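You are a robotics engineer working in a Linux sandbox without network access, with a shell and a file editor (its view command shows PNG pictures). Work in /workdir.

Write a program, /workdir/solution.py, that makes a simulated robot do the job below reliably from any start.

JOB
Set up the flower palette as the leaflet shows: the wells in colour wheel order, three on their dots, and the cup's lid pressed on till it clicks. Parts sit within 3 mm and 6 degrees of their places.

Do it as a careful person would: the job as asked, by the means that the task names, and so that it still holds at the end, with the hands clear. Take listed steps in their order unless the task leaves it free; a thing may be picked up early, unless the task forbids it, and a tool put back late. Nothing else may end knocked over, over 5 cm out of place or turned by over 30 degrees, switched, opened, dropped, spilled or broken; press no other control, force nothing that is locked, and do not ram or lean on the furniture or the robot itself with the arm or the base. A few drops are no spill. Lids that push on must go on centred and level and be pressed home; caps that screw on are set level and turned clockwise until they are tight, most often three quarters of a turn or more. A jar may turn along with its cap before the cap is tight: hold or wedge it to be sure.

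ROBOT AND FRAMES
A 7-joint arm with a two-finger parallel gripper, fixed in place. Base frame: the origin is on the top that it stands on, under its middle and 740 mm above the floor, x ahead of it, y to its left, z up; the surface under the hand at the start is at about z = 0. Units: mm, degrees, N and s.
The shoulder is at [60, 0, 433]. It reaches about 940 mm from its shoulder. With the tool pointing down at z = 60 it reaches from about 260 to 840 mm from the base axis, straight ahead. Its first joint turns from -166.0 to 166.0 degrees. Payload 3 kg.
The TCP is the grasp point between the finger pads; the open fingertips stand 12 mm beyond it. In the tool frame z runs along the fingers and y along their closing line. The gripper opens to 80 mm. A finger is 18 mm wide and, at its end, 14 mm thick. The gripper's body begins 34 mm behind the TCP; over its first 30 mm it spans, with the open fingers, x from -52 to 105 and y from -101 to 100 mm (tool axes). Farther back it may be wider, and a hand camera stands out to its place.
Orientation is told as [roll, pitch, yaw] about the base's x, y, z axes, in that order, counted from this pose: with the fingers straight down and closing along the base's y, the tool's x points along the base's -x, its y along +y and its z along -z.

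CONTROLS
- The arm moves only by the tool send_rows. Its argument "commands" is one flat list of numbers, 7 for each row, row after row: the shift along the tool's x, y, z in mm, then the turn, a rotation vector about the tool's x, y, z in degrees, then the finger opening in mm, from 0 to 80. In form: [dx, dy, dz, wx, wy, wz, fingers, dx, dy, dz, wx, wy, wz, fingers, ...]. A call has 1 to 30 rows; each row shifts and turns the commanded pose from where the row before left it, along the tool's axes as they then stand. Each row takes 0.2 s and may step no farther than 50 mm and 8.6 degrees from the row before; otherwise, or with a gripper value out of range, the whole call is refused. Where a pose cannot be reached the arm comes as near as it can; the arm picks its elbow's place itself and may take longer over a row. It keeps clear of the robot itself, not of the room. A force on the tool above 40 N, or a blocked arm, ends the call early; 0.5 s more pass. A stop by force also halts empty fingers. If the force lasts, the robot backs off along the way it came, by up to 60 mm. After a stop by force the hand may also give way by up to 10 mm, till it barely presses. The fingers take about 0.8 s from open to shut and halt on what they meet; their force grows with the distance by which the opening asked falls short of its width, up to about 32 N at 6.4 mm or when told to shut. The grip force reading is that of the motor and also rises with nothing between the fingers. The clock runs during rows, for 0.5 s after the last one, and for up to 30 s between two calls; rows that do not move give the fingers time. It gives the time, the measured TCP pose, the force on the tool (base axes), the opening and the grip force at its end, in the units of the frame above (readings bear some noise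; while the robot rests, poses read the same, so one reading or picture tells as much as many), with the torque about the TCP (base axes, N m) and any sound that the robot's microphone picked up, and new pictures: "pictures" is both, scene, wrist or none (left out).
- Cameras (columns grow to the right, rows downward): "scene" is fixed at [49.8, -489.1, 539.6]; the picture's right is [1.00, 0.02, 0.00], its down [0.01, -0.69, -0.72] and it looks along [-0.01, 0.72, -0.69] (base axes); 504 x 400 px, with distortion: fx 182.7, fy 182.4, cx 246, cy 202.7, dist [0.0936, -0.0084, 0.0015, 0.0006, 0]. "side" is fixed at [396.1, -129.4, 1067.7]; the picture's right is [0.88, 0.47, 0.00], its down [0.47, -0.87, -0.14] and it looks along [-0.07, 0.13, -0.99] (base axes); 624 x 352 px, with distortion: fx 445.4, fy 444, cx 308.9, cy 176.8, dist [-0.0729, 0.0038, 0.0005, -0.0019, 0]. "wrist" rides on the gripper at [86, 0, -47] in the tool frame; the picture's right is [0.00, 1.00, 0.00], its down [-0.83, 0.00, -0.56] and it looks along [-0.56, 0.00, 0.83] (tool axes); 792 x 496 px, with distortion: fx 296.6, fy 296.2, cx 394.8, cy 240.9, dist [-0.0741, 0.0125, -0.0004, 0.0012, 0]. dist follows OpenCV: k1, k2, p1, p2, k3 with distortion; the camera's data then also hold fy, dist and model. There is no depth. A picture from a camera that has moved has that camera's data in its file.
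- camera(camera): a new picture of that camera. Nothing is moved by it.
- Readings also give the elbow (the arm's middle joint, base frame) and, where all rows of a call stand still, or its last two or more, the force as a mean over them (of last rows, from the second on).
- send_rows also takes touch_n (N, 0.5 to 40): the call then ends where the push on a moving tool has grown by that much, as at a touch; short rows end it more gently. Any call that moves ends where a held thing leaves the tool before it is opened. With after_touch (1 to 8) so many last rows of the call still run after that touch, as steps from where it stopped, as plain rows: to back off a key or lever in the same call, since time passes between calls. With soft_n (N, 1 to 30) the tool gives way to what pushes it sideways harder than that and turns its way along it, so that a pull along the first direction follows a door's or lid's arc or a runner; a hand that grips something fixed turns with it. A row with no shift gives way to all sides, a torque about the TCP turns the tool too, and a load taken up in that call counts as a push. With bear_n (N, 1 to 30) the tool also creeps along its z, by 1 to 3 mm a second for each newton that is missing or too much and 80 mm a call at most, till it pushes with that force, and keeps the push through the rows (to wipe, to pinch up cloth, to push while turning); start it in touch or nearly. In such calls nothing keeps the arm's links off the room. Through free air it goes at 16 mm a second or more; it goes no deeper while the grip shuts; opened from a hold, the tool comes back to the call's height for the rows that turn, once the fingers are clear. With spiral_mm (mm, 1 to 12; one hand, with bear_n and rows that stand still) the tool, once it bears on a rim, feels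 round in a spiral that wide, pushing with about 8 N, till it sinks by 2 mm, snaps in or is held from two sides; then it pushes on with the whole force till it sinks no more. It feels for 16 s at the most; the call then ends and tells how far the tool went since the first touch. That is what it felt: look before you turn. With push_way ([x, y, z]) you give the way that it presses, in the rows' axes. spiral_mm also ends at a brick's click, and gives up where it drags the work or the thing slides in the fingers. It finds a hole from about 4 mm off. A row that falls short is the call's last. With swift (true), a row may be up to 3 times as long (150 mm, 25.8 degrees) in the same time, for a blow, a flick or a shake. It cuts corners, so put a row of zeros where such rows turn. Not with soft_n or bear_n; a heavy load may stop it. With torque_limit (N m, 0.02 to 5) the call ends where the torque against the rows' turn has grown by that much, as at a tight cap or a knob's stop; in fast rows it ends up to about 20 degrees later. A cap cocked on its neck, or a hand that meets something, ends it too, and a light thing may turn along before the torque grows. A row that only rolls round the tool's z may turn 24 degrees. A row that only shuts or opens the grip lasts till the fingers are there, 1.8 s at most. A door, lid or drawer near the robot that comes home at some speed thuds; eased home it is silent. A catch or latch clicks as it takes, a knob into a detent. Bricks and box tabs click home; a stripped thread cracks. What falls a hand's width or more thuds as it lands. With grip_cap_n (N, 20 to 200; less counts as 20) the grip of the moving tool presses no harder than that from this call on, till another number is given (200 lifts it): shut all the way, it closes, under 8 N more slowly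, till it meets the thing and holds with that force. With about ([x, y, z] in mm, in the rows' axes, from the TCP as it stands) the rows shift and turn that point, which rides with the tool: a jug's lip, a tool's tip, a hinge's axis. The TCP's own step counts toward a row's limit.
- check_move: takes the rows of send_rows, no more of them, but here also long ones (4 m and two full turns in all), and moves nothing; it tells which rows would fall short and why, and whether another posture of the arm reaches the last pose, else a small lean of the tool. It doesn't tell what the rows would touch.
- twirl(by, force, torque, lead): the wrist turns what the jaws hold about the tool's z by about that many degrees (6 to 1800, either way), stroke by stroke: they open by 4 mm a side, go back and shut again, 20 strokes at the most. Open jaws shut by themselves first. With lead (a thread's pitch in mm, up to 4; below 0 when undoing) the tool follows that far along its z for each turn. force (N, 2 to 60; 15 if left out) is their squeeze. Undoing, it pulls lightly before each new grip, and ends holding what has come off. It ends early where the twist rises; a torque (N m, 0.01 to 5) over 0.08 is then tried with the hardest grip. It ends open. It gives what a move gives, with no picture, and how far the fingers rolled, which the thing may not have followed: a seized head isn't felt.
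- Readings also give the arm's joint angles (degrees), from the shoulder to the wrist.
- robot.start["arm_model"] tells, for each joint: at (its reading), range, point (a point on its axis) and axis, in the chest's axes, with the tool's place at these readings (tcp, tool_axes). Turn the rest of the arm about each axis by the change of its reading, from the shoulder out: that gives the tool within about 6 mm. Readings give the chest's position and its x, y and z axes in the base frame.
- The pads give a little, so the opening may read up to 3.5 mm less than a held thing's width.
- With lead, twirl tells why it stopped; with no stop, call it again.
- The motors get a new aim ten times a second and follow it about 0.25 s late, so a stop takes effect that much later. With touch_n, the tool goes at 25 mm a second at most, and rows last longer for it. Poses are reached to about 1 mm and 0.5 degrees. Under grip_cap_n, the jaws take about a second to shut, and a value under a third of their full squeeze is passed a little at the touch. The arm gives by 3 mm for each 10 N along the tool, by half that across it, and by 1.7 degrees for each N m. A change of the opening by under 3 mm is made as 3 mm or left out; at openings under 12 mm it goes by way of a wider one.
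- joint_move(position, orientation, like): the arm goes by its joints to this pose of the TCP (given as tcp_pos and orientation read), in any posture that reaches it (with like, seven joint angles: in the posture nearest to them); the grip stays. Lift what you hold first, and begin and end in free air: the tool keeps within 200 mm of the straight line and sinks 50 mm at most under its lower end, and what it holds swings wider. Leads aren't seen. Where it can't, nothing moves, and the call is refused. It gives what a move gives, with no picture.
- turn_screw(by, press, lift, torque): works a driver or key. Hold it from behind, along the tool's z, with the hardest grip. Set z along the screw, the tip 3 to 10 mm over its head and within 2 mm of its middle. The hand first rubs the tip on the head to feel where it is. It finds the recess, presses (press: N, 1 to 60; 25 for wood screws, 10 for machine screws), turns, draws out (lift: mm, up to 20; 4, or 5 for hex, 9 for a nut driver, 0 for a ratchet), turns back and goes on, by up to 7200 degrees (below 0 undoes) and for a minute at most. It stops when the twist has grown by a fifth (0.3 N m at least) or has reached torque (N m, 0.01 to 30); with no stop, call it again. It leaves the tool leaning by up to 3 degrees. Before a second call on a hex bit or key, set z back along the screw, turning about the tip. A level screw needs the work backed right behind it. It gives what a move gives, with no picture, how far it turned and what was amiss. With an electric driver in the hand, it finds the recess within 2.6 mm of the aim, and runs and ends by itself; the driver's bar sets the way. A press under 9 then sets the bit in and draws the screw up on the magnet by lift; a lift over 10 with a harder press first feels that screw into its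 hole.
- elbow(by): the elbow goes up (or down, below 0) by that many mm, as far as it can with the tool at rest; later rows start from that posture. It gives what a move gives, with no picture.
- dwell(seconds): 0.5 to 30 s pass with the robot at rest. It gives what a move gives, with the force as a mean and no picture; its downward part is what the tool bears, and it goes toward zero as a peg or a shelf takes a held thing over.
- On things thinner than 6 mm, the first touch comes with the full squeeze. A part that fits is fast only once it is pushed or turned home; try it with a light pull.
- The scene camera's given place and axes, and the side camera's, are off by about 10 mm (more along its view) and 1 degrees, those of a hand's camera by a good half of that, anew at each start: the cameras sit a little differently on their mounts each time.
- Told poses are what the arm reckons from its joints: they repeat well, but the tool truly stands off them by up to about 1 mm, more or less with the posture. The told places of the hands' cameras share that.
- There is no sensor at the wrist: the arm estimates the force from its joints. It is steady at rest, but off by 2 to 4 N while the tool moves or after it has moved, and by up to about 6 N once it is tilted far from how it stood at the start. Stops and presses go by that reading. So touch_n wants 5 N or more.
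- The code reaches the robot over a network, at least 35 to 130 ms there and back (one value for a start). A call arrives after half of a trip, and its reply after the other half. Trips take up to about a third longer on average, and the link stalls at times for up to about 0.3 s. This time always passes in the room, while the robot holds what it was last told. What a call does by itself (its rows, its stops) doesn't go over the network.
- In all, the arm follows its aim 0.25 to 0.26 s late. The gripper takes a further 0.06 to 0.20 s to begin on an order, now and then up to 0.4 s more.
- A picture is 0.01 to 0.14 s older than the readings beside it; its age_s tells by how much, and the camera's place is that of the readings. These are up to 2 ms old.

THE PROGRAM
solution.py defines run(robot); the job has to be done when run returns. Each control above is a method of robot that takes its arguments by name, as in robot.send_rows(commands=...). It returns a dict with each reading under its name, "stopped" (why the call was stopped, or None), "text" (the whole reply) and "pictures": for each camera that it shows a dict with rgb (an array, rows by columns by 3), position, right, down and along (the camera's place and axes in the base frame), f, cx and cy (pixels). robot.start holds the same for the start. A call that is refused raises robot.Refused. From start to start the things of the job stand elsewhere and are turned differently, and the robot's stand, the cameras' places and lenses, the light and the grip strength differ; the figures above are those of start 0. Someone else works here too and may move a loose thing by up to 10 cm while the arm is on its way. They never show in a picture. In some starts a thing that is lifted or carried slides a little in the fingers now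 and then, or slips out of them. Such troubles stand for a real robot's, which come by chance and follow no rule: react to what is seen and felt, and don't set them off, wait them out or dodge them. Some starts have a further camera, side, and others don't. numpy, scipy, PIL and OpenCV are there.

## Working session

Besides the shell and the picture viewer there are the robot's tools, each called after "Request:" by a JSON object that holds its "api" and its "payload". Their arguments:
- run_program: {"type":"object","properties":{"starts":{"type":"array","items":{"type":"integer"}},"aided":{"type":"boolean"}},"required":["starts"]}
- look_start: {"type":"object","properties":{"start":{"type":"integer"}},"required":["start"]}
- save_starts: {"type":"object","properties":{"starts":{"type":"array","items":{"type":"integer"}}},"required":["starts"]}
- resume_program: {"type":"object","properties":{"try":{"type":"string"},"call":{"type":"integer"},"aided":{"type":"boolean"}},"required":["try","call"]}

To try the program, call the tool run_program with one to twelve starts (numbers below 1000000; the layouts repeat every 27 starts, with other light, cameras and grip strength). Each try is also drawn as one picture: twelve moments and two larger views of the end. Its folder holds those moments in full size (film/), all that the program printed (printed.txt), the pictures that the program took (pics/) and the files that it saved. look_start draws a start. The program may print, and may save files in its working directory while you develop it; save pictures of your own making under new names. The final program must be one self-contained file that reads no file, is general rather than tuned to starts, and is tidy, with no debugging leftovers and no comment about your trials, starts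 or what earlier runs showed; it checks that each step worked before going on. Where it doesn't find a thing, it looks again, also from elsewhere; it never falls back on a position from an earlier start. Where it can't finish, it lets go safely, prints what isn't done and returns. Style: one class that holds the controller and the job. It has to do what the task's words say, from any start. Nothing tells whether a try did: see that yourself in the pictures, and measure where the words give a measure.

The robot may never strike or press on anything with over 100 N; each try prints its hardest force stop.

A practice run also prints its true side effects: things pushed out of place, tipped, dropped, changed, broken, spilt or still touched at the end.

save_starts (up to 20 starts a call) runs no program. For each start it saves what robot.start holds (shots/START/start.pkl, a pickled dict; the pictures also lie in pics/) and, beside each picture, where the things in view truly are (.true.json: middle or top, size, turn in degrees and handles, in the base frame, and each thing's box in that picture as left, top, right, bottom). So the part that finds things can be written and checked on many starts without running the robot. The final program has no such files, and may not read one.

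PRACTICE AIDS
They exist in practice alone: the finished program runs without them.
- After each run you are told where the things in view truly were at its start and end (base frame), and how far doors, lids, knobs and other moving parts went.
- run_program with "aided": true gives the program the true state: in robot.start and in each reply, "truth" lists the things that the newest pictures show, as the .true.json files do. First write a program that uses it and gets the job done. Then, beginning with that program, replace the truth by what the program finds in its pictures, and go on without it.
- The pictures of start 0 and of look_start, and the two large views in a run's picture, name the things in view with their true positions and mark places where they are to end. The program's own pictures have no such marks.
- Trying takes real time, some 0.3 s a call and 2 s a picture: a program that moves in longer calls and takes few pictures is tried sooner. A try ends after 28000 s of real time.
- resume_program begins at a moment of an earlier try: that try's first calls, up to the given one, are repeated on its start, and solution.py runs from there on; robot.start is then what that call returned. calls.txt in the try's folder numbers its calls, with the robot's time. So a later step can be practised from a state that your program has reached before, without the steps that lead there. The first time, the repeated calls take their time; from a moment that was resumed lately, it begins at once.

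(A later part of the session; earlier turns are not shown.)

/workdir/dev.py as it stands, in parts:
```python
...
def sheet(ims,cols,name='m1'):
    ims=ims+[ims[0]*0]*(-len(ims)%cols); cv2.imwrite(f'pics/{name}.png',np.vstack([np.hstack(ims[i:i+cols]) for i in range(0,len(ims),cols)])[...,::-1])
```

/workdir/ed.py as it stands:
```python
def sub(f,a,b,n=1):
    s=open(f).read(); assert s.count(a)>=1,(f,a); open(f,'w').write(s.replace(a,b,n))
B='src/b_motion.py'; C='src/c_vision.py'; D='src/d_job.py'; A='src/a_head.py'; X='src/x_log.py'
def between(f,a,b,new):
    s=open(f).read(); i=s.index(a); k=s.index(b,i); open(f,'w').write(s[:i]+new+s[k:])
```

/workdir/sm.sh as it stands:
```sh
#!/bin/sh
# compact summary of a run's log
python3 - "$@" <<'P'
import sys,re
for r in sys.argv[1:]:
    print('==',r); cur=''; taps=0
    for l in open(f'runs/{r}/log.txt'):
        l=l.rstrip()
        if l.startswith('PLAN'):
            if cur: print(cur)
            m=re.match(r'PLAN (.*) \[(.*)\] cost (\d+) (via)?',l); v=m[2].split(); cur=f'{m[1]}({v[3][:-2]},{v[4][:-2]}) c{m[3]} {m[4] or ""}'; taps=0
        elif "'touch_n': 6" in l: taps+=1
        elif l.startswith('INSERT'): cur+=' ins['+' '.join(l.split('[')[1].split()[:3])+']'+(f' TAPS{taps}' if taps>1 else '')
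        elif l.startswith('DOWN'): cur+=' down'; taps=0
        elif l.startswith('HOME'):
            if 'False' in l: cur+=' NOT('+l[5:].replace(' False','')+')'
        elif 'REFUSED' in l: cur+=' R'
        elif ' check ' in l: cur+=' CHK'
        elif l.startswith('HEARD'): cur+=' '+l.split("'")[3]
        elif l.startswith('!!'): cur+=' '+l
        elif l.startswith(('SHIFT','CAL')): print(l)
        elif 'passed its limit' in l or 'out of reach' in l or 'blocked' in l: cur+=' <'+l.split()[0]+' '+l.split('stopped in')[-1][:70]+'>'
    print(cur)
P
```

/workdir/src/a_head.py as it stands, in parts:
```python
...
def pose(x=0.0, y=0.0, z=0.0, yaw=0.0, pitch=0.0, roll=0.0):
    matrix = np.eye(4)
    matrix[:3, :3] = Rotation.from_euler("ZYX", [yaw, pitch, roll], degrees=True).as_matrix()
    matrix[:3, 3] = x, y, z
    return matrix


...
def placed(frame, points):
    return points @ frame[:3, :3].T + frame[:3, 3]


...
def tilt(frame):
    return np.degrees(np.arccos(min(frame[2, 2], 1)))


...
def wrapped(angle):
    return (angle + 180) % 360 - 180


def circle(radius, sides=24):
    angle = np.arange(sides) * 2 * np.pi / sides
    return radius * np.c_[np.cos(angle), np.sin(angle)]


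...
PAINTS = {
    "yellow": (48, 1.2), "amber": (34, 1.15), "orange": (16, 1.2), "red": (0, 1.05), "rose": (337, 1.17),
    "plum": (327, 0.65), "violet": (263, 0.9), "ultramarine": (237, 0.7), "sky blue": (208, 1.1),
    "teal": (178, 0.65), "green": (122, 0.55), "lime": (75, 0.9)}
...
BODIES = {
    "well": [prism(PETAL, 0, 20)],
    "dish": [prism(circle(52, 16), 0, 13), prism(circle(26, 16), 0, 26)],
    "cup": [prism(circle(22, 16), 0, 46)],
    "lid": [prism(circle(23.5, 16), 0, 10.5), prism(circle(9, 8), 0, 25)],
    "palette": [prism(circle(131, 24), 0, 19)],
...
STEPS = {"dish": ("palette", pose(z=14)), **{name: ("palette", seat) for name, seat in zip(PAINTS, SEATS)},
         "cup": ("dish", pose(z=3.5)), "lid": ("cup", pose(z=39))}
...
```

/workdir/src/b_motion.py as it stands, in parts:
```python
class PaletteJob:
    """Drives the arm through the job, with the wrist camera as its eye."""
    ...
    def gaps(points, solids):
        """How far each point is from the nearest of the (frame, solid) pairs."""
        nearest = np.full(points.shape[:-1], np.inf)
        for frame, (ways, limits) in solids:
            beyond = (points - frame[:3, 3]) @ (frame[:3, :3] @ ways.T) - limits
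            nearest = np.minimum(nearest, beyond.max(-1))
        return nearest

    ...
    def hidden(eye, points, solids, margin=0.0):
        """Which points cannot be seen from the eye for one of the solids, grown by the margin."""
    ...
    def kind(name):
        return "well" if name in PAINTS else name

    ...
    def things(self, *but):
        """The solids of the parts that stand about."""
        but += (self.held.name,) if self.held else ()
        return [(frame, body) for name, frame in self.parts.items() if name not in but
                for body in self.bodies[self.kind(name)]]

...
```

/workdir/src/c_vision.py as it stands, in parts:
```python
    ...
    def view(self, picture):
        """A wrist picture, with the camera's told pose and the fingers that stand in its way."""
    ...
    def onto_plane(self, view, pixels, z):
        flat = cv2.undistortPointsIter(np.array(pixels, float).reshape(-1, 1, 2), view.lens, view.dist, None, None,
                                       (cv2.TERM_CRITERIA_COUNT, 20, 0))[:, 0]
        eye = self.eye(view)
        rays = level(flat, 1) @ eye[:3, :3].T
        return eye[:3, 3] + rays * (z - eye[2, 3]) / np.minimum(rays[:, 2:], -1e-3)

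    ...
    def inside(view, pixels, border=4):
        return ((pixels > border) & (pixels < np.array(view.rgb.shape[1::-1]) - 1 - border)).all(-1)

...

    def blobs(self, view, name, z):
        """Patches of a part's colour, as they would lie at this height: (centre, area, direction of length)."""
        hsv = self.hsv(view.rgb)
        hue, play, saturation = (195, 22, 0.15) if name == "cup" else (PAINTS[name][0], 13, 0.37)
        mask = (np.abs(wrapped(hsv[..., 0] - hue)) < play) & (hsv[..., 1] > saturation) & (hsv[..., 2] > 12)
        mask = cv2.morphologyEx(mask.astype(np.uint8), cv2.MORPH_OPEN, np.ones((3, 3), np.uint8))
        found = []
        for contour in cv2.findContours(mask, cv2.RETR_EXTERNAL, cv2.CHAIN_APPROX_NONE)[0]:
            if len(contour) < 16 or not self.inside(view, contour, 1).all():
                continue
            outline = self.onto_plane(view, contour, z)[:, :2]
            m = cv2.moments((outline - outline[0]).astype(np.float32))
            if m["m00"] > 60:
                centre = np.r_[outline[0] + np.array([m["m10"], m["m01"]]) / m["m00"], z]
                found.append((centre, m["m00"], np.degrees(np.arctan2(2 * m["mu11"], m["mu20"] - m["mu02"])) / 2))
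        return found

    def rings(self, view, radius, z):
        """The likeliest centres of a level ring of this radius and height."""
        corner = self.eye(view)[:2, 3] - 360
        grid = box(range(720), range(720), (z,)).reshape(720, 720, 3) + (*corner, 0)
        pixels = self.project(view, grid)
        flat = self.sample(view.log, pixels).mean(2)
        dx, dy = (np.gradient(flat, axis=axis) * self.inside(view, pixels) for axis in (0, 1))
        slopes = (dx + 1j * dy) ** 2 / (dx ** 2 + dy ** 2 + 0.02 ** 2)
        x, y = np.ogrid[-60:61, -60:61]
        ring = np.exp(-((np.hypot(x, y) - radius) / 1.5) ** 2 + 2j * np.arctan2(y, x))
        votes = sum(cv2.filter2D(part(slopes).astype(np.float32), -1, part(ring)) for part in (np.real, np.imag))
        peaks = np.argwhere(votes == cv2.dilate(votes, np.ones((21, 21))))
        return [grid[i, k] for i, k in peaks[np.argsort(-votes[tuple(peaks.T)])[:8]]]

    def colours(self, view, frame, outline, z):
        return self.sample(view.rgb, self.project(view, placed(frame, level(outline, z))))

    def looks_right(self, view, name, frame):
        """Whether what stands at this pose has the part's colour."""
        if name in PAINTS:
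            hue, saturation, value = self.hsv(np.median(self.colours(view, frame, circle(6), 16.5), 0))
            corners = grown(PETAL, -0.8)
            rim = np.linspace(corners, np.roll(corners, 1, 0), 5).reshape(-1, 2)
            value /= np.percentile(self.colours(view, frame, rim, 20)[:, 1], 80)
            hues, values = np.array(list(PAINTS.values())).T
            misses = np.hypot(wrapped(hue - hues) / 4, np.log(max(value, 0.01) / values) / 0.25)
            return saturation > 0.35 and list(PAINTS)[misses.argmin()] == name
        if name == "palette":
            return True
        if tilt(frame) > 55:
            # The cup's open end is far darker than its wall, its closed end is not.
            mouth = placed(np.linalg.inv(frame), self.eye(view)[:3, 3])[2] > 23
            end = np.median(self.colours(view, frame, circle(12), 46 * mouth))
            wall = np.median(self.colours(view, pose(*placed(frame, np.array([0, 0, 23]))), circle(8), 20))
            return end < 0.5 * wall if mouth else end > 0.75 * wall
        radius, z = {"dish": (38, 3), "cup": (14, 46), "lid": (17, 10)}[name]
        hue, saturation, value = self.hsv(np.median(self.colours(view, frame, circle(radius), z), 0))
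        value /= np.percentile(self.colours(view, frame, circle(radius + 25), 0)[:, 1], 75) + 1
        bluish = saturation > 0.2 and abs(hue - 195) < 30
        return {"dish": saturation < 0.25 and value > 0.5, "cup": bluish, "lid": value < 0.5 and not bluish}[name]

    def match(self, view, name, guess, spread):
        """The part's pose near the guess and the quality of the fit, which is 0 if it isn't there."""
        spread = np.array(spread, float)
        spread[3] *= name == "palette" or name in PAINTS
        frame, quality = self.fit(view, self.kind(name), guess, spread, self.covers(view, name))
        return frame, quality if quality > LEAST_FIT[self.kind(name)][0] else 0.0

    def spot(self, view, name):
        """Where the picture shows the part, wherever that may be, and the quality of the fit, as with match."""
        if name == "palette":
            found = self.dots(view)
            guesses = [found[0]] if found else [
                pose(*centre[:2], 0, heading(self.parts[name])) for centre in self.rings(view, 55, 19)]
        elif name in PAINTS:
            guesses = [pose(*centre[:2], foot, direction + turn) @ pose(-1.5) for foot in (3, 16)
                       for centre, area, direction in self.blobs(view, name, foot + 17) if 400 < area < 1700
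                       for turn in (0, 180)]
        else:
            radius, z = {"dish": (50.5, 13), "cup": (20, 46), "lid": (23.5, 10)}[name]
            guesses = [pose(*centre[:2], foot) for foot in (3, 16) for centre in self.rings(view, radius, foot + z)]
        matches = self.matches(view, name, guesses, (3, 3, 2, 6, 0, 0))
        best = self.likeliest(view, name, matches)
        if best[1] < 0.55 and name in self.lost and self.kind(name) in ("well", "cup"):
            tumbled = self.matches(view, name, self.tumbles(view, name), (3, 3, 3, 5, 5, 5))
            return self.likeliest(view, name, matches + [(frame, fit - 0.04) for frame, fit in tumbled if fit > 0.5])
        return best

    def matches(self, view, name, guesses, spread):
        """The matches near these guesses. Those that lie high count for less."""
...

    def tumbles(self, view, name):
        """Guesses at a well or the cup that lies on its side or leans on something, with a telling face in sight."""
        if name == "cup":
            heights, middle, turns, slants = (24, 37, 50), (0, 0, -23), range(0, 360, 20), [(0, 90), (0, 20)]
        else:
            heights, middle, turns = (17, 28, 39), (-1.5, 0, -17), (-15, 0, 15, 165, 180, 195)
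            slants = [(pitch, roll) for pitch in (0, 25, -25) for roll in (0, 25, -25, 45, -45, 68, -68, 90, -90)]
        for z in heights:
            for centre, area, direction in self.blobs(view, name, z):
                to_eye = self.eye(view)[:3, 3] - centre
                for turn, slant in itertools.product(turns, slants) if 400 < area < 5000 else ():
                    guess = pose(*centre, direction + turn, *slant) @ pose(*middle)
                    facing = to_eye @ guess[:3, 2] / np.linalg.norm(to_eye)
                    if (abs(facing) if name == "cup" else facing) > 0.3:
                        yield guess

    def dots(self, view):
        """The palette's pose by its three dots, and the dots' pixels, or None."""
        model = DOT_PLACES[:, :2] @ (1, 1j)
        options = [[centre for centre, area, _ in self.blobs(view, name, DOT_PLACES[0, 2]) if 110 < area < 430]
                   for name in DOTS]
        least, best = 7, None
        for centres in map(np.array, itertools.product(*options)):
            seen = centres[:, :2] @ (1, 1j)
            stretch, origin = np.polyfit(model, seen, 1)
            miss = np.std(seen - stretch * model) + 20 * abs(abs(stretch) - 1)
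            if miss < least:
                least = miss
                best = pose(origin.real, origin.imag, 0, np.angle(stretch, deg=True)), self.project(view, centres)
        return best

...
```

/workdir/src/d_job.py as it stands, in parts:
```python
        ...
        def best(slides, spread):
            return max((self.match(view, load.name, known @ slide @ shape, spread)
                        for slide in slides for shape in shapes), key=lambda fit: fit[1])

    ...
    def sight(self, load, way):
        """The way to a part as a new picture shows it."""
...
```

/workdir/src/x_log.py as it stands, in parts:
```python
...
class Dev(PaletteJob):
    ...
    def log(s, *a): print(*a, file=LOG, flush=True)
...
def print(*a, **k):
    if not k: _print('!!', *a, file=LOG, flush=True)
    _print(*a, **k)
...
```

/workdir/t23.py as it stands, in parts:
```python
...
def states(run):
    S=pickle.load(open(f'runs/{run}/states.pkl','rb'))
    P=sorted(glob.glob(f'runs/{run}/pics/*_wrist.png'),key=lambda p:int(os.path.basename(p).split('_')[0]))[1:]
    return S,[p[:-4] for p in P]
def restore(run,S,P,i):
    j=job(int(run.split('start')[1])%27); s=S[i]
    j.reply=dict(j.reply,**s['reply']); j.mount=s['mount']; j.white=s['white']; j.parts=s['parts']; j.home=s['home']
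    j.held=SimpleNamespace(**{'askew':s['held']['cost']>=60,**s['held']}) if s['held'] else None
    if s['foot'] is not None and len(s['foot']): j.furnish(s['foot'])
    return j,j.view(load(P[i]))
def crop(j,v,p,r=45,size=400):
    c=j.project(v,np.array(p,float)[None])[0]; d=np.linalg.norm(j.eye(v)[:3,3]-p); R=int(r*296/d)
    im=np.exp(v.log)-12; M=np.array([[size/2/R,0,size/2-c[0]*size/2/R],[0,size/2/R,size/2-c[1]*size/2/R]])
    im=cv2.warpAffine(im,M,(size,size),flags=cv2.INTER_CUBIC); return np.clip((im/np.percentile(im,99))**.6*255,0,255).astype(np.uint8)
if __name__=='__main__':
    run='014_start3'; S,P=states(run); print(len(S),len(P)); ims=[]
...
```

View /workdir/runs/036_start5/film.png

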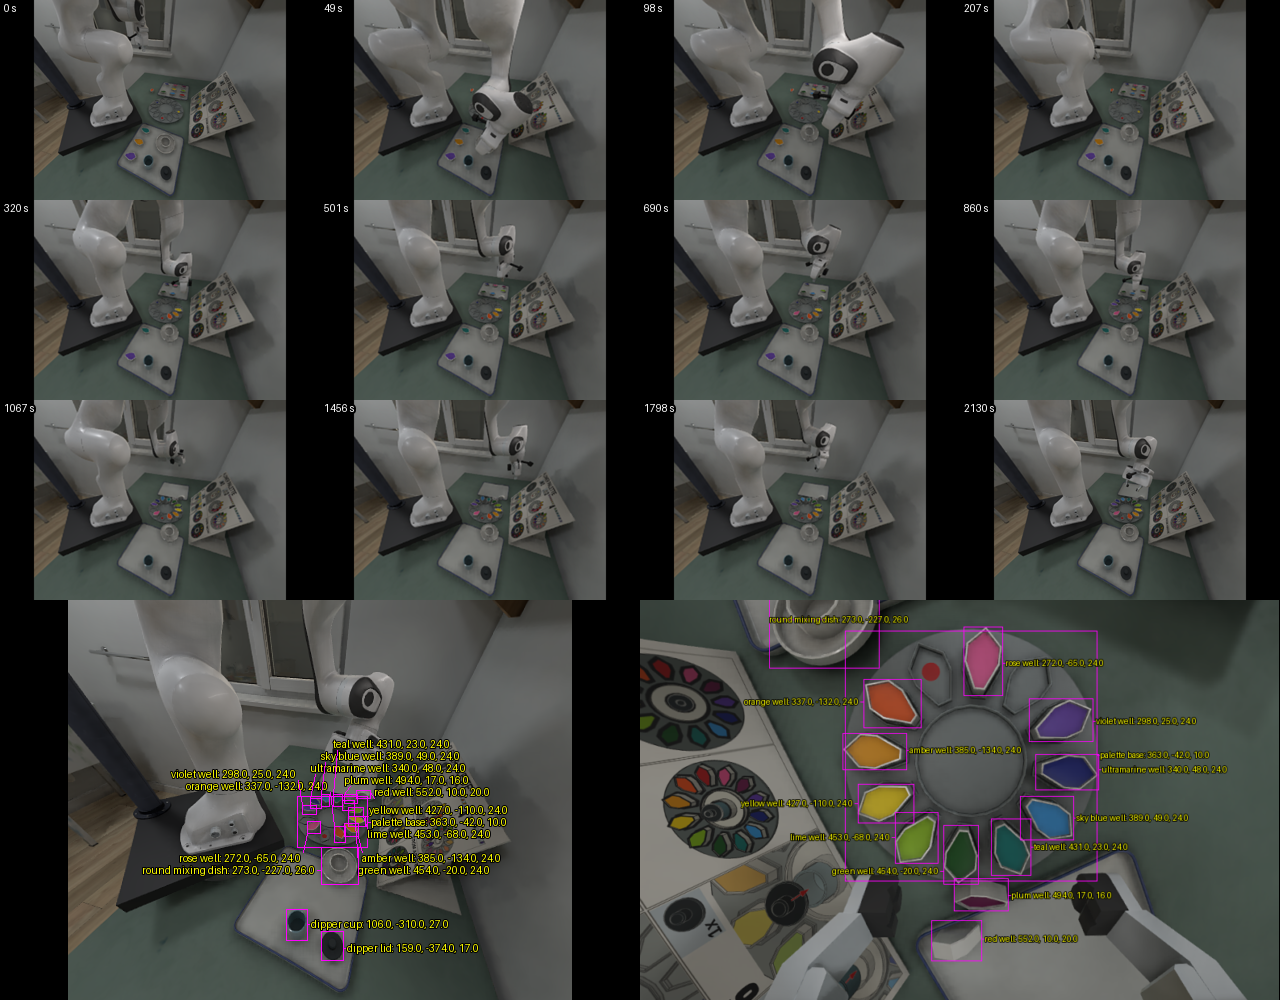

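```bash
cd /workdir && for s in 9 11 13 14 17; do ./sm.sh 036_start$s | grep -v 'ins\[[^!]*$' | cut -c1-200 | awk '{k=$0; sub(/\(.*c[0-9]+/,"",k); if(k!=p) print; p=k}'; done; python3 t47.py 036_start13 036_start14 036_start17 036_start9 036_start11 | cut -c1-150 | awk '{k=$4 $5; c[k]++; if(c[k]<4||NF<3) print; if (NF<3) delete c}'
```

```text
== 036_start9
CAL 6 [-0.47 2.05 -0.58 -0.79 0.29 0.02] [336.1 -104.8 -0.0 -46.4 0.0 0.0]
SHIFT [0.0 0.0]
dish(0,-20) c105  !! A step didn't work: dropped dish.
red(180,10) c177  !! A step didn't work: dropped red.
red(178,0) c1081 via down
red(180,0) c167  !! A step didn't work: the red well was not where it had been.
red(-176,0) c1095 via down
red(180,10) c157  !! A step didn't work: the red well was not where it had been.
red(-91,-63) c351 via down
plum(180,0) c243  !! A step didn't work: dropped plum.
sky blue(0,0) c189  !! A step didn't work: dropped sky blue.
lid(0,0) c178  ins[-0.4 -0.8 0.3] snap R R !! Not in place: plum well. !! t 1153.4 calls 744
== 036_start11
CAL 6 [2.30 -4.96 21.39 0.39 -0.03 -0.29] [297.5 -126.7 -0.0 -40.0 0.0 0.0]
SHIFT [0.0 0.0]
dish(0,-20) c103  !! A step didn't work: dropped dish. R R
dish(0,-20) c135  !! A step didn't work: the dish was not where it had been.
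dish(0,-20) c107  R R !! A step didn't work: the dish was not where it had been. R R
red(0,-24) c291  !! A step didn't work: dropped red. R R
plum(180,16) c331  !! A step didn't work: dropped plum.
sky blue(180,0) c209  !! A step didn't work: dropped sky blue.
dish(0,-20) c113  R R !! A step didn't work: the dish was not where it had been. R R R R NOT(green [0.0 0.0 0.0 0.0 0.0 0.0]) !! Not in place: dish, red well, cup, lid. !! t 2152.5 calls 1149
== 036_start13
CAL 6 [-1.82 -1.14 -8.10 0.08 0.04 -0.45] [403.5 -11.6 -0.0 -43.4 0.0 0.0]
SHIFT [0.0 0.0]
dish(0,0) c107  !! A step didn't work: dropped dish.
dish(0,0) c90  !! A step didn't work: the dish was not where it had been.
red(180,10) c172  !! A step didn't work: dropped red.
plum(0,-24) c229  !! A step didn't work: dropped plum.
plum(-45,-30) c194 via down
violet(135,-30) c256 via down
sky blue(180,0) c138  !! A step didn't work: dropped sky blue. !! The hand has no way to take the sky blue well to its place.
dish(0,0) c94  !! A step didn't work: the dish was not where it had been.
dish(0,0) c88  !! A step didn't work: the dish was not where it had been. !! The hand has no way to take the sky blue well to its place.
dish(0,0) c100  !! A step didn't work: the dish was not where it had been.
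dish(0,0) c87  !! A step didn't work: the dish was not where it had been. !! The hand has no way to take the sky blue well to its place. !! Not in place: dish, red well, sky blue well, cup, lid. !! t 
== 036_start14
CAL 6 [7.52 3.55 -0.93 -0.32 0.16 -0.48] [302.1 119.5 0.0 -4.6 0.0 0.0]
SHIFT [0.0 0.0]
dish(0,-20) c104  !! A step didn't work: the dish was not where it had been.
dish(0,-20) c104  !! A step didn't work: dropped dish.
red(180,0) c241  !! A step didn't work: dropped red. R
rose(0,-35) c391  !! A step didn't work: the arm can't get there.
plum(0,-35) c347  !! A step didn't work: dropped plum. R
sky blue(180,0) c223  !! A step didn't work: dropped sky blue.
sky blue(-16,0) c1329 via down
sky blue(0,-24) c198  !! A step didn't work: the sky blue well was not where it had been. !! The hand has no way to take the sky blue well to its place.
lime(180,0) c96  ins[-0.3 -0.2 0.4] R R !! The hand has no way to take the sky blue well to its place.
lid(0,0) c215  ins[-0.2 0.5 0.5] snap R R !! The hand has no way to take the sky blue well to its place. !! Not in place: red well, plum well, sky blue well. !! t 1369.4 calls 852
== 036_start17
CAL 6 [-5.03 -3.21 -5.16 0.48 -0.04 -0.45] [280.1 -127.1 -0.0 -43.8 0.0 0.0]
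SHIFT [15.6 -15.6]
dish(0,-20) c110  !! A step didn't work: dropped dish.
dish(0,-20) c97  !! A step didn't work: the dish was not where it had been.
red(0,-12) c246  !! A step didn't work: the red well was not where it had been.
red(25,0) c152 via !! A step didn't work: dropped red.
rose(0,-24) c282  !! A step didn't work: the rose well slipped out of the fingers.
plum(0,-35) c291  !! A step didn't work: dropped plum.
sky blue(180,0) c207  !! A step didn't work: dropped sky blue.
sky blue(180,-30) c224 via down
dish(0,-20) c98  !! A step didn't work: the dish was not where it had been.
dish(0,-20) c97  !! A step didn't work: the dish was not where it had been. NOT(green [0.0 -0.0 0.0 -0.0 0.0 0.0])
dish(0,-20) c98  !! A step didn't work: the dish was not where it had been.
dish(0,-20) c97  !! A step didn't work: the dish was not where it had been. NOT(green [0.0 0.0 0.0 -0.0 0.0 0.0]) !! Not in place: dish, plum well, cup, lid. !! t 1152.1 calls 738
036_start13
   106 378 look_at sky blue [428  80  10  57   0   0] tilt 0 err 8 true tilt 13 nearest: sky blue well 8 13
036_start14
   5 12 look_at dish [ 309 -142    4  150    0    0] tilt 0 err 50 true tilt 0 nearest: round mixing dish 50 0
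   5 12 look_at lid [ 378 -236   10    0    0    0] tilt 0 err 11 true tilt 0 nearest: dipper lid 11 0
   129 438 sight sky blue [ 274 -177    5  150    0    0] tilt 0 err 10 true tilt 90 nearest: sky blue well 10 90
   141 477 look_at sky blue [  167 -1021    21    84    -4    35] tilt 35 err 841 true tilt 90 nearest: dipper cup 765 0
036_start17
036_start9
   5 12 look_at ultramarine [538 236   2 -52   0   0] tilt 0 err 8 true tilt 0 nearest: ultramarine well 8 0
   49 159 sight red [ 175 -316    5 -105    0    0] tilt 0 err 11 true tilt 90 nearest: red well 11 90
   59 193 look_at red [ 182 -318   13 -105    3   99] tilt 98 err 11 true tilt 90 nearest: red well 11 90
   61 199 sight red [539 115  -1 -15   0   0] tilt 0 err 15 true tilt 90 nearest: red well 15 90
   79 254 sight red [540 115   3 -60   0   0] tilt 0 err 9 true tilt 0 nearest: red well 9 0
036_start11
   35 110 look_at dish [ -79 -280    5   90    0    0] tilt 0 err 267 true tilt 15 nearest: violet well 26 0
   38 118 look_at dish [ 281 -137   19  150    0    0] tilt 0 err 185 true tilt 15 nearest: palette base 29 0
   270 914 look_at dish [ -90 -272   18   60    0    0] tilt 0 err 278 true tilt 15 nearest: dipper cup 130 0
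```

```bash
cd /workdir && python3 - <<'E'
import glob,re
rows=[]
for r in sorted(glob.glob('runs/0[1-3]*')):
    try: L=open(r+'/log.txt').read().split('\n')
    except: continue
    n=int(r.split('/')[1][:3])
    ev=[]
    for i,l in enumerate(L):
        if l.startswith('!!') and ('slipped' in l or 'slid' in l):
            prev=[x for x in L[max(0,i-8):i] if re.match(r'  \d+ [sj] t',x)]
            p=prev[-1].split() if prev else ['?']*6
            ev.append(('OUT ' if 'slipped' in l else 'slid ')+l.split('the ')[1].split()[0]+' '+p[1]+' z'+p[5][:-1])
    done=sum(l.startswith('INSERT') for l in L)
    if n>=20 and n not in (32,33,34): print(r[5:],done,ev)
E
```

```text
020_start10 17 []
020_start11 16 []
020_start2 15 []
020_start4 0 []
020_start5 0 []
020_start6 16 []
020_start7 15 ['OUT plum s z79.6', 'OUT violet s z72.4']
020_start9 15 []
024_start10 18 []
024_start12 21 []
024_start13 16 []
024_start14 15 []
024_start15 15 []
024_start19 13 []
024_start4 15 []
024_start5 15 []
027_start16 17 ['OUT amber s z64.5', 'OUT violet s z74.7', 'OUT ultramarine s z61.3', 'OUT ultramarine s z76.1']
027_start17 15 ['OUT ultramarine s z54.3']
027_start18 15 []
027_start20 18 ['OUT rose s z69.2']
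027_start21 16 []
027_start22 15 []
027_start23 15 []
027_start24 15 []
028_start19 15 ['OUT rose s z61.8']
028_start20 17 ['OUT amber s z54.7']
028_start21 18 ['OUT violet s z60.7', 'slid sky ? z']
028_start25 15 []
028_start26 15 []
028_start27 15 ['OUT teal s z80.2']
028_start39 17 ['OUT orange s z77.1']
028_start62 17 []
029_start12 14 ['OUT lime s z76.7', 'slid lime ? z']
029_start21 15 ['OUT red s z65.0']
029_start31 15 []
029_start37 13 ['OUT green s z75.7', 'OUT cup s z107.5']
029_start42 15 []
029_start44 15 []
029_start46 15 []
029_start48 15 []
030_start12 3 []
031_start108 15 ['OUT teal s z69.0']
031_start109 15 []
031_start110 15 []
031_start111 15 []
031_start112 15 []
031_start113 15 ['OUT red s z64.7', 'OUT teal s z58.6']
031_start114 14 ['OUT yellow s z75.6', 'OUT orange j z77.6']
031_start115 15 ['OUT green s z71.4']
035_start0 13 ['slid orange ? z']
035_start1 10 ['OUT yellow s z73.9', 'OUT violet j z85.9']
035_start10 13 ['OUT plum j z81.7']
035_start2 14 ['slid orange ? z']
035_start3 10 []
035_start8 12 []
036_start11 11 []
036_start13 10 []
036_start14 12 []
036_start17 11 ['OUT rose s z77.1']
036_start5 10 ['OUT dish s z86.0']
036_start9 14 []
```

```bash
cd /workdir && cat t48.py; cat > t50.py <<'E'
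# crops of fallen wells in the stress runs
exec(open('t23.py').read().split("if __name__")[0])
ims=[]
for run in sorted(os.path.basename(r) for r in glob.glob('runs/03[56]_*')):
    S,P=states(run); seen={}
    for i,s in enumerate(S[:len(P)]):
        for n,t in s['truth'].items():
            if n.endswith('well') and t['tilt']>60 and not s['held'] and s['caller']=='look_at':
                eye=s['told'][:3,3]; d=np.array(t['centre'])-eye
                if np.linalg.norm(d)<330 and d@s['told'][:3,2]/np.linalg.norm(d)>.85: seen.setdefault((n,t['tilt']>150,tuple(np.array(t['centre'])//30)),[]).append(i)
    for (n,up,_),I in seen.items():
        for i in sorted({I[0],I[len(I)//2]}):
            j,v=restore(run,S,P,i); im=crop(j,v,S[i]['truth'][n]['centre'],60,150).copy(); cv2.putText(im,run[2]+'_'+run[9:]+' '+n[:4]+' %d %d'%(S[i]['truth'][n]['tilt'],i),(2,12),0,.4,(255,0,255)); ims.append(im)
print(len(ims)); sheet(ims[:60],10)
E
python3 t50.py
```

```text
# offline check of spot() with tumbles on the stress runs: all views, parts that are fallen or have a look-alike
exec(open('t23.py').read().split("if __name__")[0])
from multiprocessing import Pool
cv2.setNumThreads(1)
NAMES = {'dish': 'round mixing dish', 'cup': 'dipper cup', 'lid': 'dipper lid', 'palette': 'palette base', **{n: n + ' well' for n in PAINTS}}
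def mid(n,f): return placed(f,np.array([0,0,BODIES[PaletteJob.kind(n)][-1][:,2].max()/2]))
def one(a):
    run,i=a; S,P=states(run); s=S[i]; j,v=restore(run,S,P,i); out=[]
    T=s['truth']
    good={n:f for n,f in s['parts'].items() if n=='palette' or np.linalg.norm(mid(n,f)-T[NAMES[n]]['centre'])<8}
    for n in [*PAINTS,'cup']:
        if NAMES[n] not in T or (s['held'] and s['held']['name']==n): continue
        t=T[NAMES[n]]
        if t['tilt']<15: continue
        j.parts={k:f for k,f in good.items() if k!=n and (i%2 or k in s['home'] or k=='palette')}; j.lost={n:None}
        f,q=j.spot(v,n)
        if q: out.append((run,i,n,t['tilt'],round(q,2),int(np.linalg.norm(mid(n,f)-t['centre'])),int(tilt(f)),f))
    return out
if __name__=='__main__':
    jobs=[]
    for run in sorted(os.path.basename(r) for r in glob.glob('runs/035_*')):
        S,P=states(run); jobs+=[(run,i) for i,s in enumerate(S) if s['caller']=='look_at' and i>10 and any(t['tilt']>=15 for t in s['truth'].values())][::3]
    print(len(jobs)); R=sum(Pool(os.cpu_count()).map(one,jobs,1),[]); pickle.dump(R,open('t48.pkl','wb'))
    ok=[r for r in R if r[5]<=8 and abs(r[3]-r[6])<15]
    print('right',len(ok),np.percentile([r[4] for r in ok],[0,10,50,90]),sorted({(r[0][9:],r[2],r[3]) for r in ok}))
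    for r in R:
        if not(r[5]<=8 and abs(r[3]-r[6])<15): print(r[:7])
64
```

View /workdir/pics/m1.png

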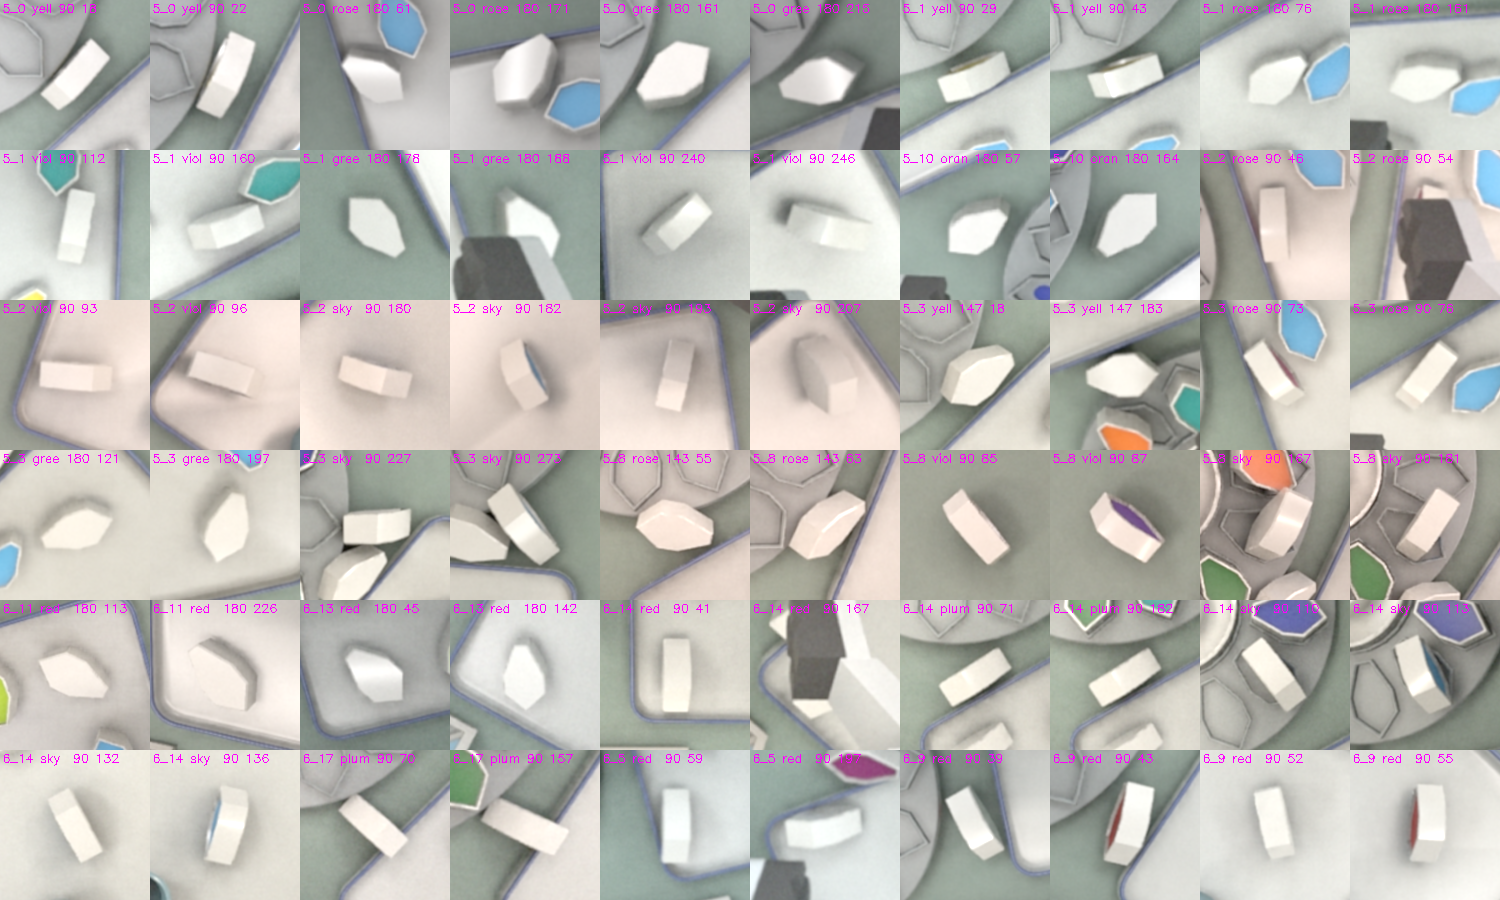

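```bash
cd /workdir && cp -r src bak/src_036 && cat ed.py && python3 - <<'E'
from ed import *
between(C, '''    def blobs(self, view, name, z):''', '''    def rings(self, view, radius, z):''', '''    def patches(self, view, mask, z):
        """The patches of a mask, as they would lie at this height: (centre, area, direction of length)."""
        mask = cv2.morphologyEx(mask.astype(np.uint8), cv2.MORPH_OPEN, np.ones((3, 3), np.uint8))
        found = []
        for contour in cv2.findContours(mask, cv2.RETR_LIST, cv2.CHAIN_APPROX_NONE)[0]:
            is_hole = cv2.contourArea(contour, oriented=True) > 0
            if len(contour) < 16 or is_hole or not self.inside(view, contour, 1).all():
                continue
            outline = self.onto_plane(view, contour, z)[:, :2]
            m = cv2.moments((outline - outline[0]).astype(np.float32))
            if m["m00"] > 60:
                centre = np.r_[outline[0] + np.array([m["m10"], m["m01"]]) / m["m00"], z]
                found.append((centre, m["m00"], np.degrees(np.arctan2(2 * m["mu11"], m["mu20"] - m["mu02"])) / 2))
        return found

    def blobs(self, view, name, z):
        """The patches of a part's colour."""
        hsv = self.hsv(view.rgb)
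        hue, play, saturation = (195, 22, 0.15) if name == "cup" else (PAINTS[name][0], 13, 0.37)
        mask = (np.abs(wrapped(hsv[..., 0] - hue)) < play) & (hsv[..., 1] > saturation) & (hsv[..., 2] > 12)
        return self.patches(view, mask, z)

    def pale_blobs(self, view, z):
        """The patches of a well's size that are whiter than all round them."""
        whiteness, found = (view.log - np.log(self.white)).min(2), []
        for least in np.arange(np.median(whiteness), whiteness.max(), 0.025):
            for centre, area, direction in self.patches(view, whiteness > least, z):
                if 750 < area < 2200 and all(np.linalg.norm(centre - other[0]) > 5 for other in found):
                    found.append((centre, area, direction))
        return found

''')
E
cat > t51.py <<'E'
# recall of pale_blobs on fallen wells
exec(open('t23.py').read().split("if __name__")[0])
R=[];N=[];miss=[]
for run in sorted(os.path.basename(r) for r in glob.glob('runs/03[56]_*')):
    S,P=states(run); seen={}
    for i,s in enumerate(S[:len(P)]):
        for n,t in s['truth'].items():
            if n.endswith('well') and t['tilt']>60 and not s['held']:
                eye=s['told'][:3,3]; d=np.array(t['centre'])-eye
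                if np.linalg.norm(d)<330 and d@s['told'][:3,2]/np.linalg.norm(d)>.87: seen.setdefault((n,t['tilt']>150,tuple(np.array(t['centre'])//30)),[]).append(i)
    for (n,up,_),I in seen.items():
        for i in sorted({I[0],I[len(I)//2],I[len(I)//4]}):
            j,v=restore(run,S,P,i); t=S[i]['truth'][n]; c=np.array(t['centre'],float)
            if j.hidden(j.eye(v)[:3,3],c[None],v.fingers,12)[0]: continue
            t0=time.time(); B=j.pale_blobs(v,c[2]+6); dt=time.time()-t0
            e=[np.linalg.norm(b[0][:2]-c[:2]) for b in B]; k=int(np.argmin(e)) if B else None
            near=[b for b in B if np.linalg.norm(b[0]-c)<220 and j.gaps(b[0],j.things('palette',n[:-5])+j.furniture)>8]
            N.append(len(near)); R.append((e[k] if B else 99,B[k][1] if B else 0,dt))
            if not B or e[k]>7: miss.append(crop(j,v,c,60,150))
R=np.array(R); print(len(R),'recall',(R[:,0]<7).mean(),np.percentile(R[R[:,0]<7],[5,50,95],axis=0).round(2),'cands',np.percentile(N,[10,50,90,100])); sheet(miss[:30],10)
E
python3 t51.py
```

```text
def sub(f,a,b,n=1):
    s=open(f).read(); assert s.count(a)>=1,(f,a); open(f,'w').write(s.replace(a,b,n))
B='src/b_motion.py'; C='src/c_vision.py'; D='src/d_job.py'; A='src/a_head.py'; X='src/x_log.py'
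def between(f,a,b,new):
    s=open(f).read(); i=s.index(a); k=s.index(b,i); open(f,'w').write(s[:i]+new+s[k:])
84 recall 0.75 [[4.90000e-01 9.63880e+02 5.00000e-02]
 [1.85000e+00 1.15653e+03 7.00000e-02]
 [4.98000e+00 1.50283e+03 9.00000e-02]] cands [ 2.3  6.  12.  21. ]
```

View /workdir/pics/m1.png

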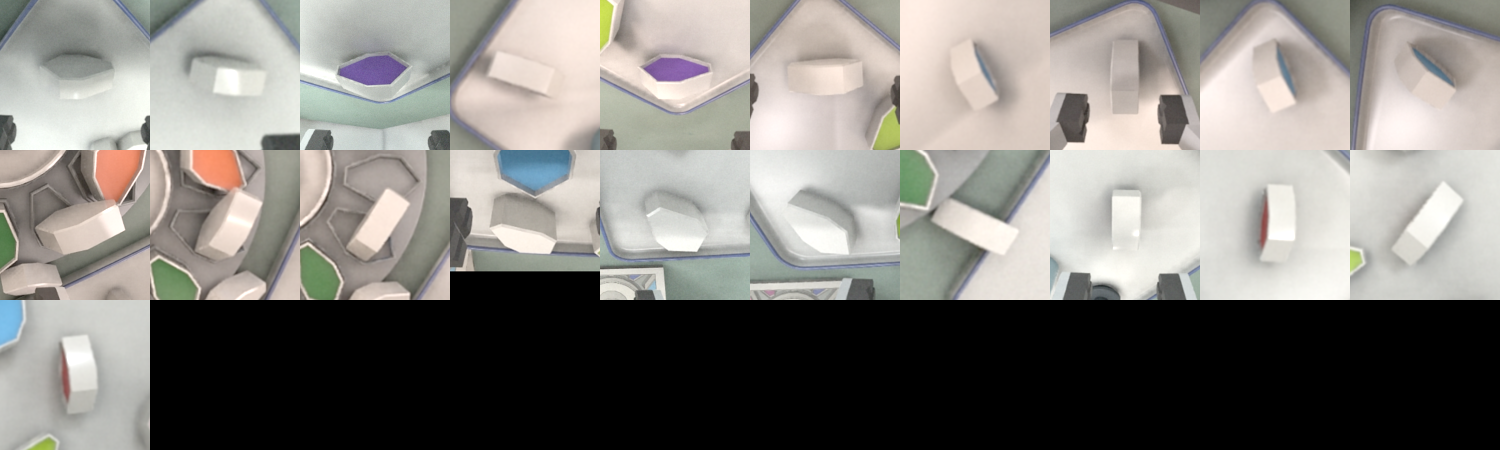

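```bash
cd /workdir && grep -n "def pale_blobs\|def patches\|def blobs" src/c_vision.py
```

```text
155:    def patches(self, view, mask, z):
170:    def blobs(self, view, name, z):
177:    def pale_blobs(self, view, z):
```

```bash
cd /workdir && python3 - <<'E'
from ed import *
sub(C,'''        if name in PAINTS:
            hue, saturation, value = self.hsv(np.median(self.colours(view, frame, circle(6), 16.5), 0))
''','''        from_above = placed(np.linalg.inv(frame), self.eye(view)[:3, 3])[2] > 15
        if name in PAINTS and not from_above:
            return self.hsv(np.median(self.colours(view, frame, circle(6), 0), 0))[1] < 0.15
        if name in PAINTS:
            hue, saturation, value = self.hsv(np.median(self.colours(view, frame, circle(6), 16.5), 0))
''')
sub(C,'''            mouth = placed(np.linalg.inv(frame), self.eye(view)[:3, 3])[2] > 23
            end = np.median(self.colours(view, frame, circle(12), 46 * mouth))
''','''            end = np.median(self.colours(view, frame, circle(12), 46 * from_above))
''')
sub(C,'''return end < 0.5 * wall if mouth else''','''return end < 0.5 * wall if from_above else''')
sub(C,'''        if best[1] < 0.55 and name in self.lost and self.kind(name) in ("well", "cup"):
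            tumbled = self.matches(view, name, self.tumbles(view, name), (3, 3, 3, 5, 5, 5))
''','''        if best[1] < 0.55 and name in self.lost:
            leaning = [guess @ pose(yaw=yaw, pitch=10) for guess in guesses for yaw in range(0, 360, 60)]
            guesses = leaning if name in ("dish", "lid") else self.tumbles(view, name)
            tumbled = self.matches(view, name, guesses, (3, 3, 3, 5, 5, 5))
''')
between(C,'''    def tumbles(self, view, name):''','''    def dots(self, view):''','''    def tumbles(self, view, name):
        """Guesses at a well or the cup that leans on something or has fallen over, with one of its ends in sight."""
        def guesses(blobs, middle, turns, pitches, rolls, ends):
            for (centre, area, direction), turn, pitch, roll in itertools.product(blobs, turns, pitches, rolls):
                guess = pose(*centre, direction + turn, pitch, roll) @ pose(*middle)
                to_eye = self.eye(view)[:3, 3] - centre
                if 400 < area < 5000 and any(end * to_eye @ guess[:3, 2] > 0.25 * np.linalg.norm(to_eye) for end in ends):
                    yield guess

        if name == "cup":
            blobs = [blob for z in (24, 37, 50) for blob in self.blobs(view, name, z)]
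            return guesses(blobs, (0, 0, -23), range(0, 360, 20), (0,), (20, 90), (1, -1))
        paints = [blob for z in (17, 28, 39) for blob in self.blobs(view, name, z)]
        backs = [blob for z in (14, 23, 33) for blob in self.pale_blobs(view, z)
                 if np.linalg.norm(blob[0][:2] - self.lost[name][:2, 3]) < 220]
        pitches, rolls = (0, 22, -22), (0, 22, -22, 45, -45, 68, -68, 90, -90)
        return [*guesses(paints, (-1.5, 0, -17), (-15, 0, 15, 165, 180, 195), pitches, rolls, (1,)),
                *guesses(backs, (0, 0, -10), (0, 180), pitches, (90, -90, 145, -145, 180), (-1,))]

''')
E
cat > t52.py <<'E'
# offline check of spot() with tumbles on the stress runs: views near fallen parts (dish and wells)
exec(open('t23.py').read().split("if __name__")[0])
from multiprocessing import Pool
cv2.setNumThreads(1)
NAMES = {'dish': 'round mixing dish', 'cup': 'dipper cup', 'lid': 'dipper lid', 'palette': 'palette base', **{n: n + ' well' for n in PAINTS}}
def mid(n,f): return placed(f,np.array([0,0,BODIES[PaletteJob.kind(n)][-1][:,2].max()/2]))
def one(a):
    run,i,n=a; S,P=states(run); s=S[i]; j,v=restore(run,S,P,i); T=s['truth']; t=T[NAMES[n]]
    j.parts={k:f for k,f in s['parts'].items() if k!=n and (k=='palette' or np.linalg.norm(mid(k,f)-T[NAMES[k]]['centre'])<8)}
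    j.lost={n:pose(*t['centre'])}; t0=time.time(); f,q=j.spot(v,n); dt=time.time()-t0
    if not q: return (run,i,n,t['tilt'],0,0,0,'',None,dt)
    near=min(T.values(),key=lambda u:np.linalg.norm(mid(n,f)-u['centre']))
    return (run,i,n,t['tilt'],round(q,2),int(np.linalg.norm(mid(n,f)-t['centre'])),int(tilt(f)),'%s %d %d'%(near['name'],near['tilt'],np.linalg.norm(mid(n,f)-near['centre'])),f,dt)
if __name__=='__main__':
    jobs=[]
    for run in sorted(os.path.basename(r) for r in glob.glob('runs/03[56]_*')):
        S,P=states(run); seen={}
        for i,s in enumerate(S[:len(P)]):
            for n in STEPS:
                t=s['truth'].get(NAMES[n])
                if t and t['tilt']>(8 if n in('dish','lid') else 25) and not s['held'] and s['caller']=='look_at' and np.linalg.norm(t['centre']-s['told'][:3,3])<380:
                    seen.setdefault((n,tuple(np.array(t['centre'])//30)),[]).append(i)
        for (n,_),I in seen.items(): jobs+=[(run,i,n) for i in I[:5]]
    print(len(jobs)); R=Pool(2).map(one,jobs,1); pickle.dump(R,open('t52.pkl','wb'))
    good=lambda r:r[4] and r[5]<=9 and abs(r[3]-r[6])<15
    ok=[r for r in R if good(r)]; print('right',len(ok),np.percentile([r[4] for r in ok],[0,10,50,90]),'time',np.percentile([r[9] for r in R],[50,90,100]))
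    al={(r[0][2:],r[2],r[3]) for r in R}; print('never',sorted(al-{(r[0][2:],r[2],r[3]) for r in ok}),len(al))
    for r in R:
        if r[4] and not good(r): print(r[:8])
E
timeout 3000 python3 t52.py
```

```text
212
Still running in the background as job /tmp/bash_jobs.1000/f04d95dbc428 (pid 9751).<string>:44: RuntimeWarning: invalid value encountered in arccos
<string>:44: RuntimeWarning: invalid value encountered in arccos
```

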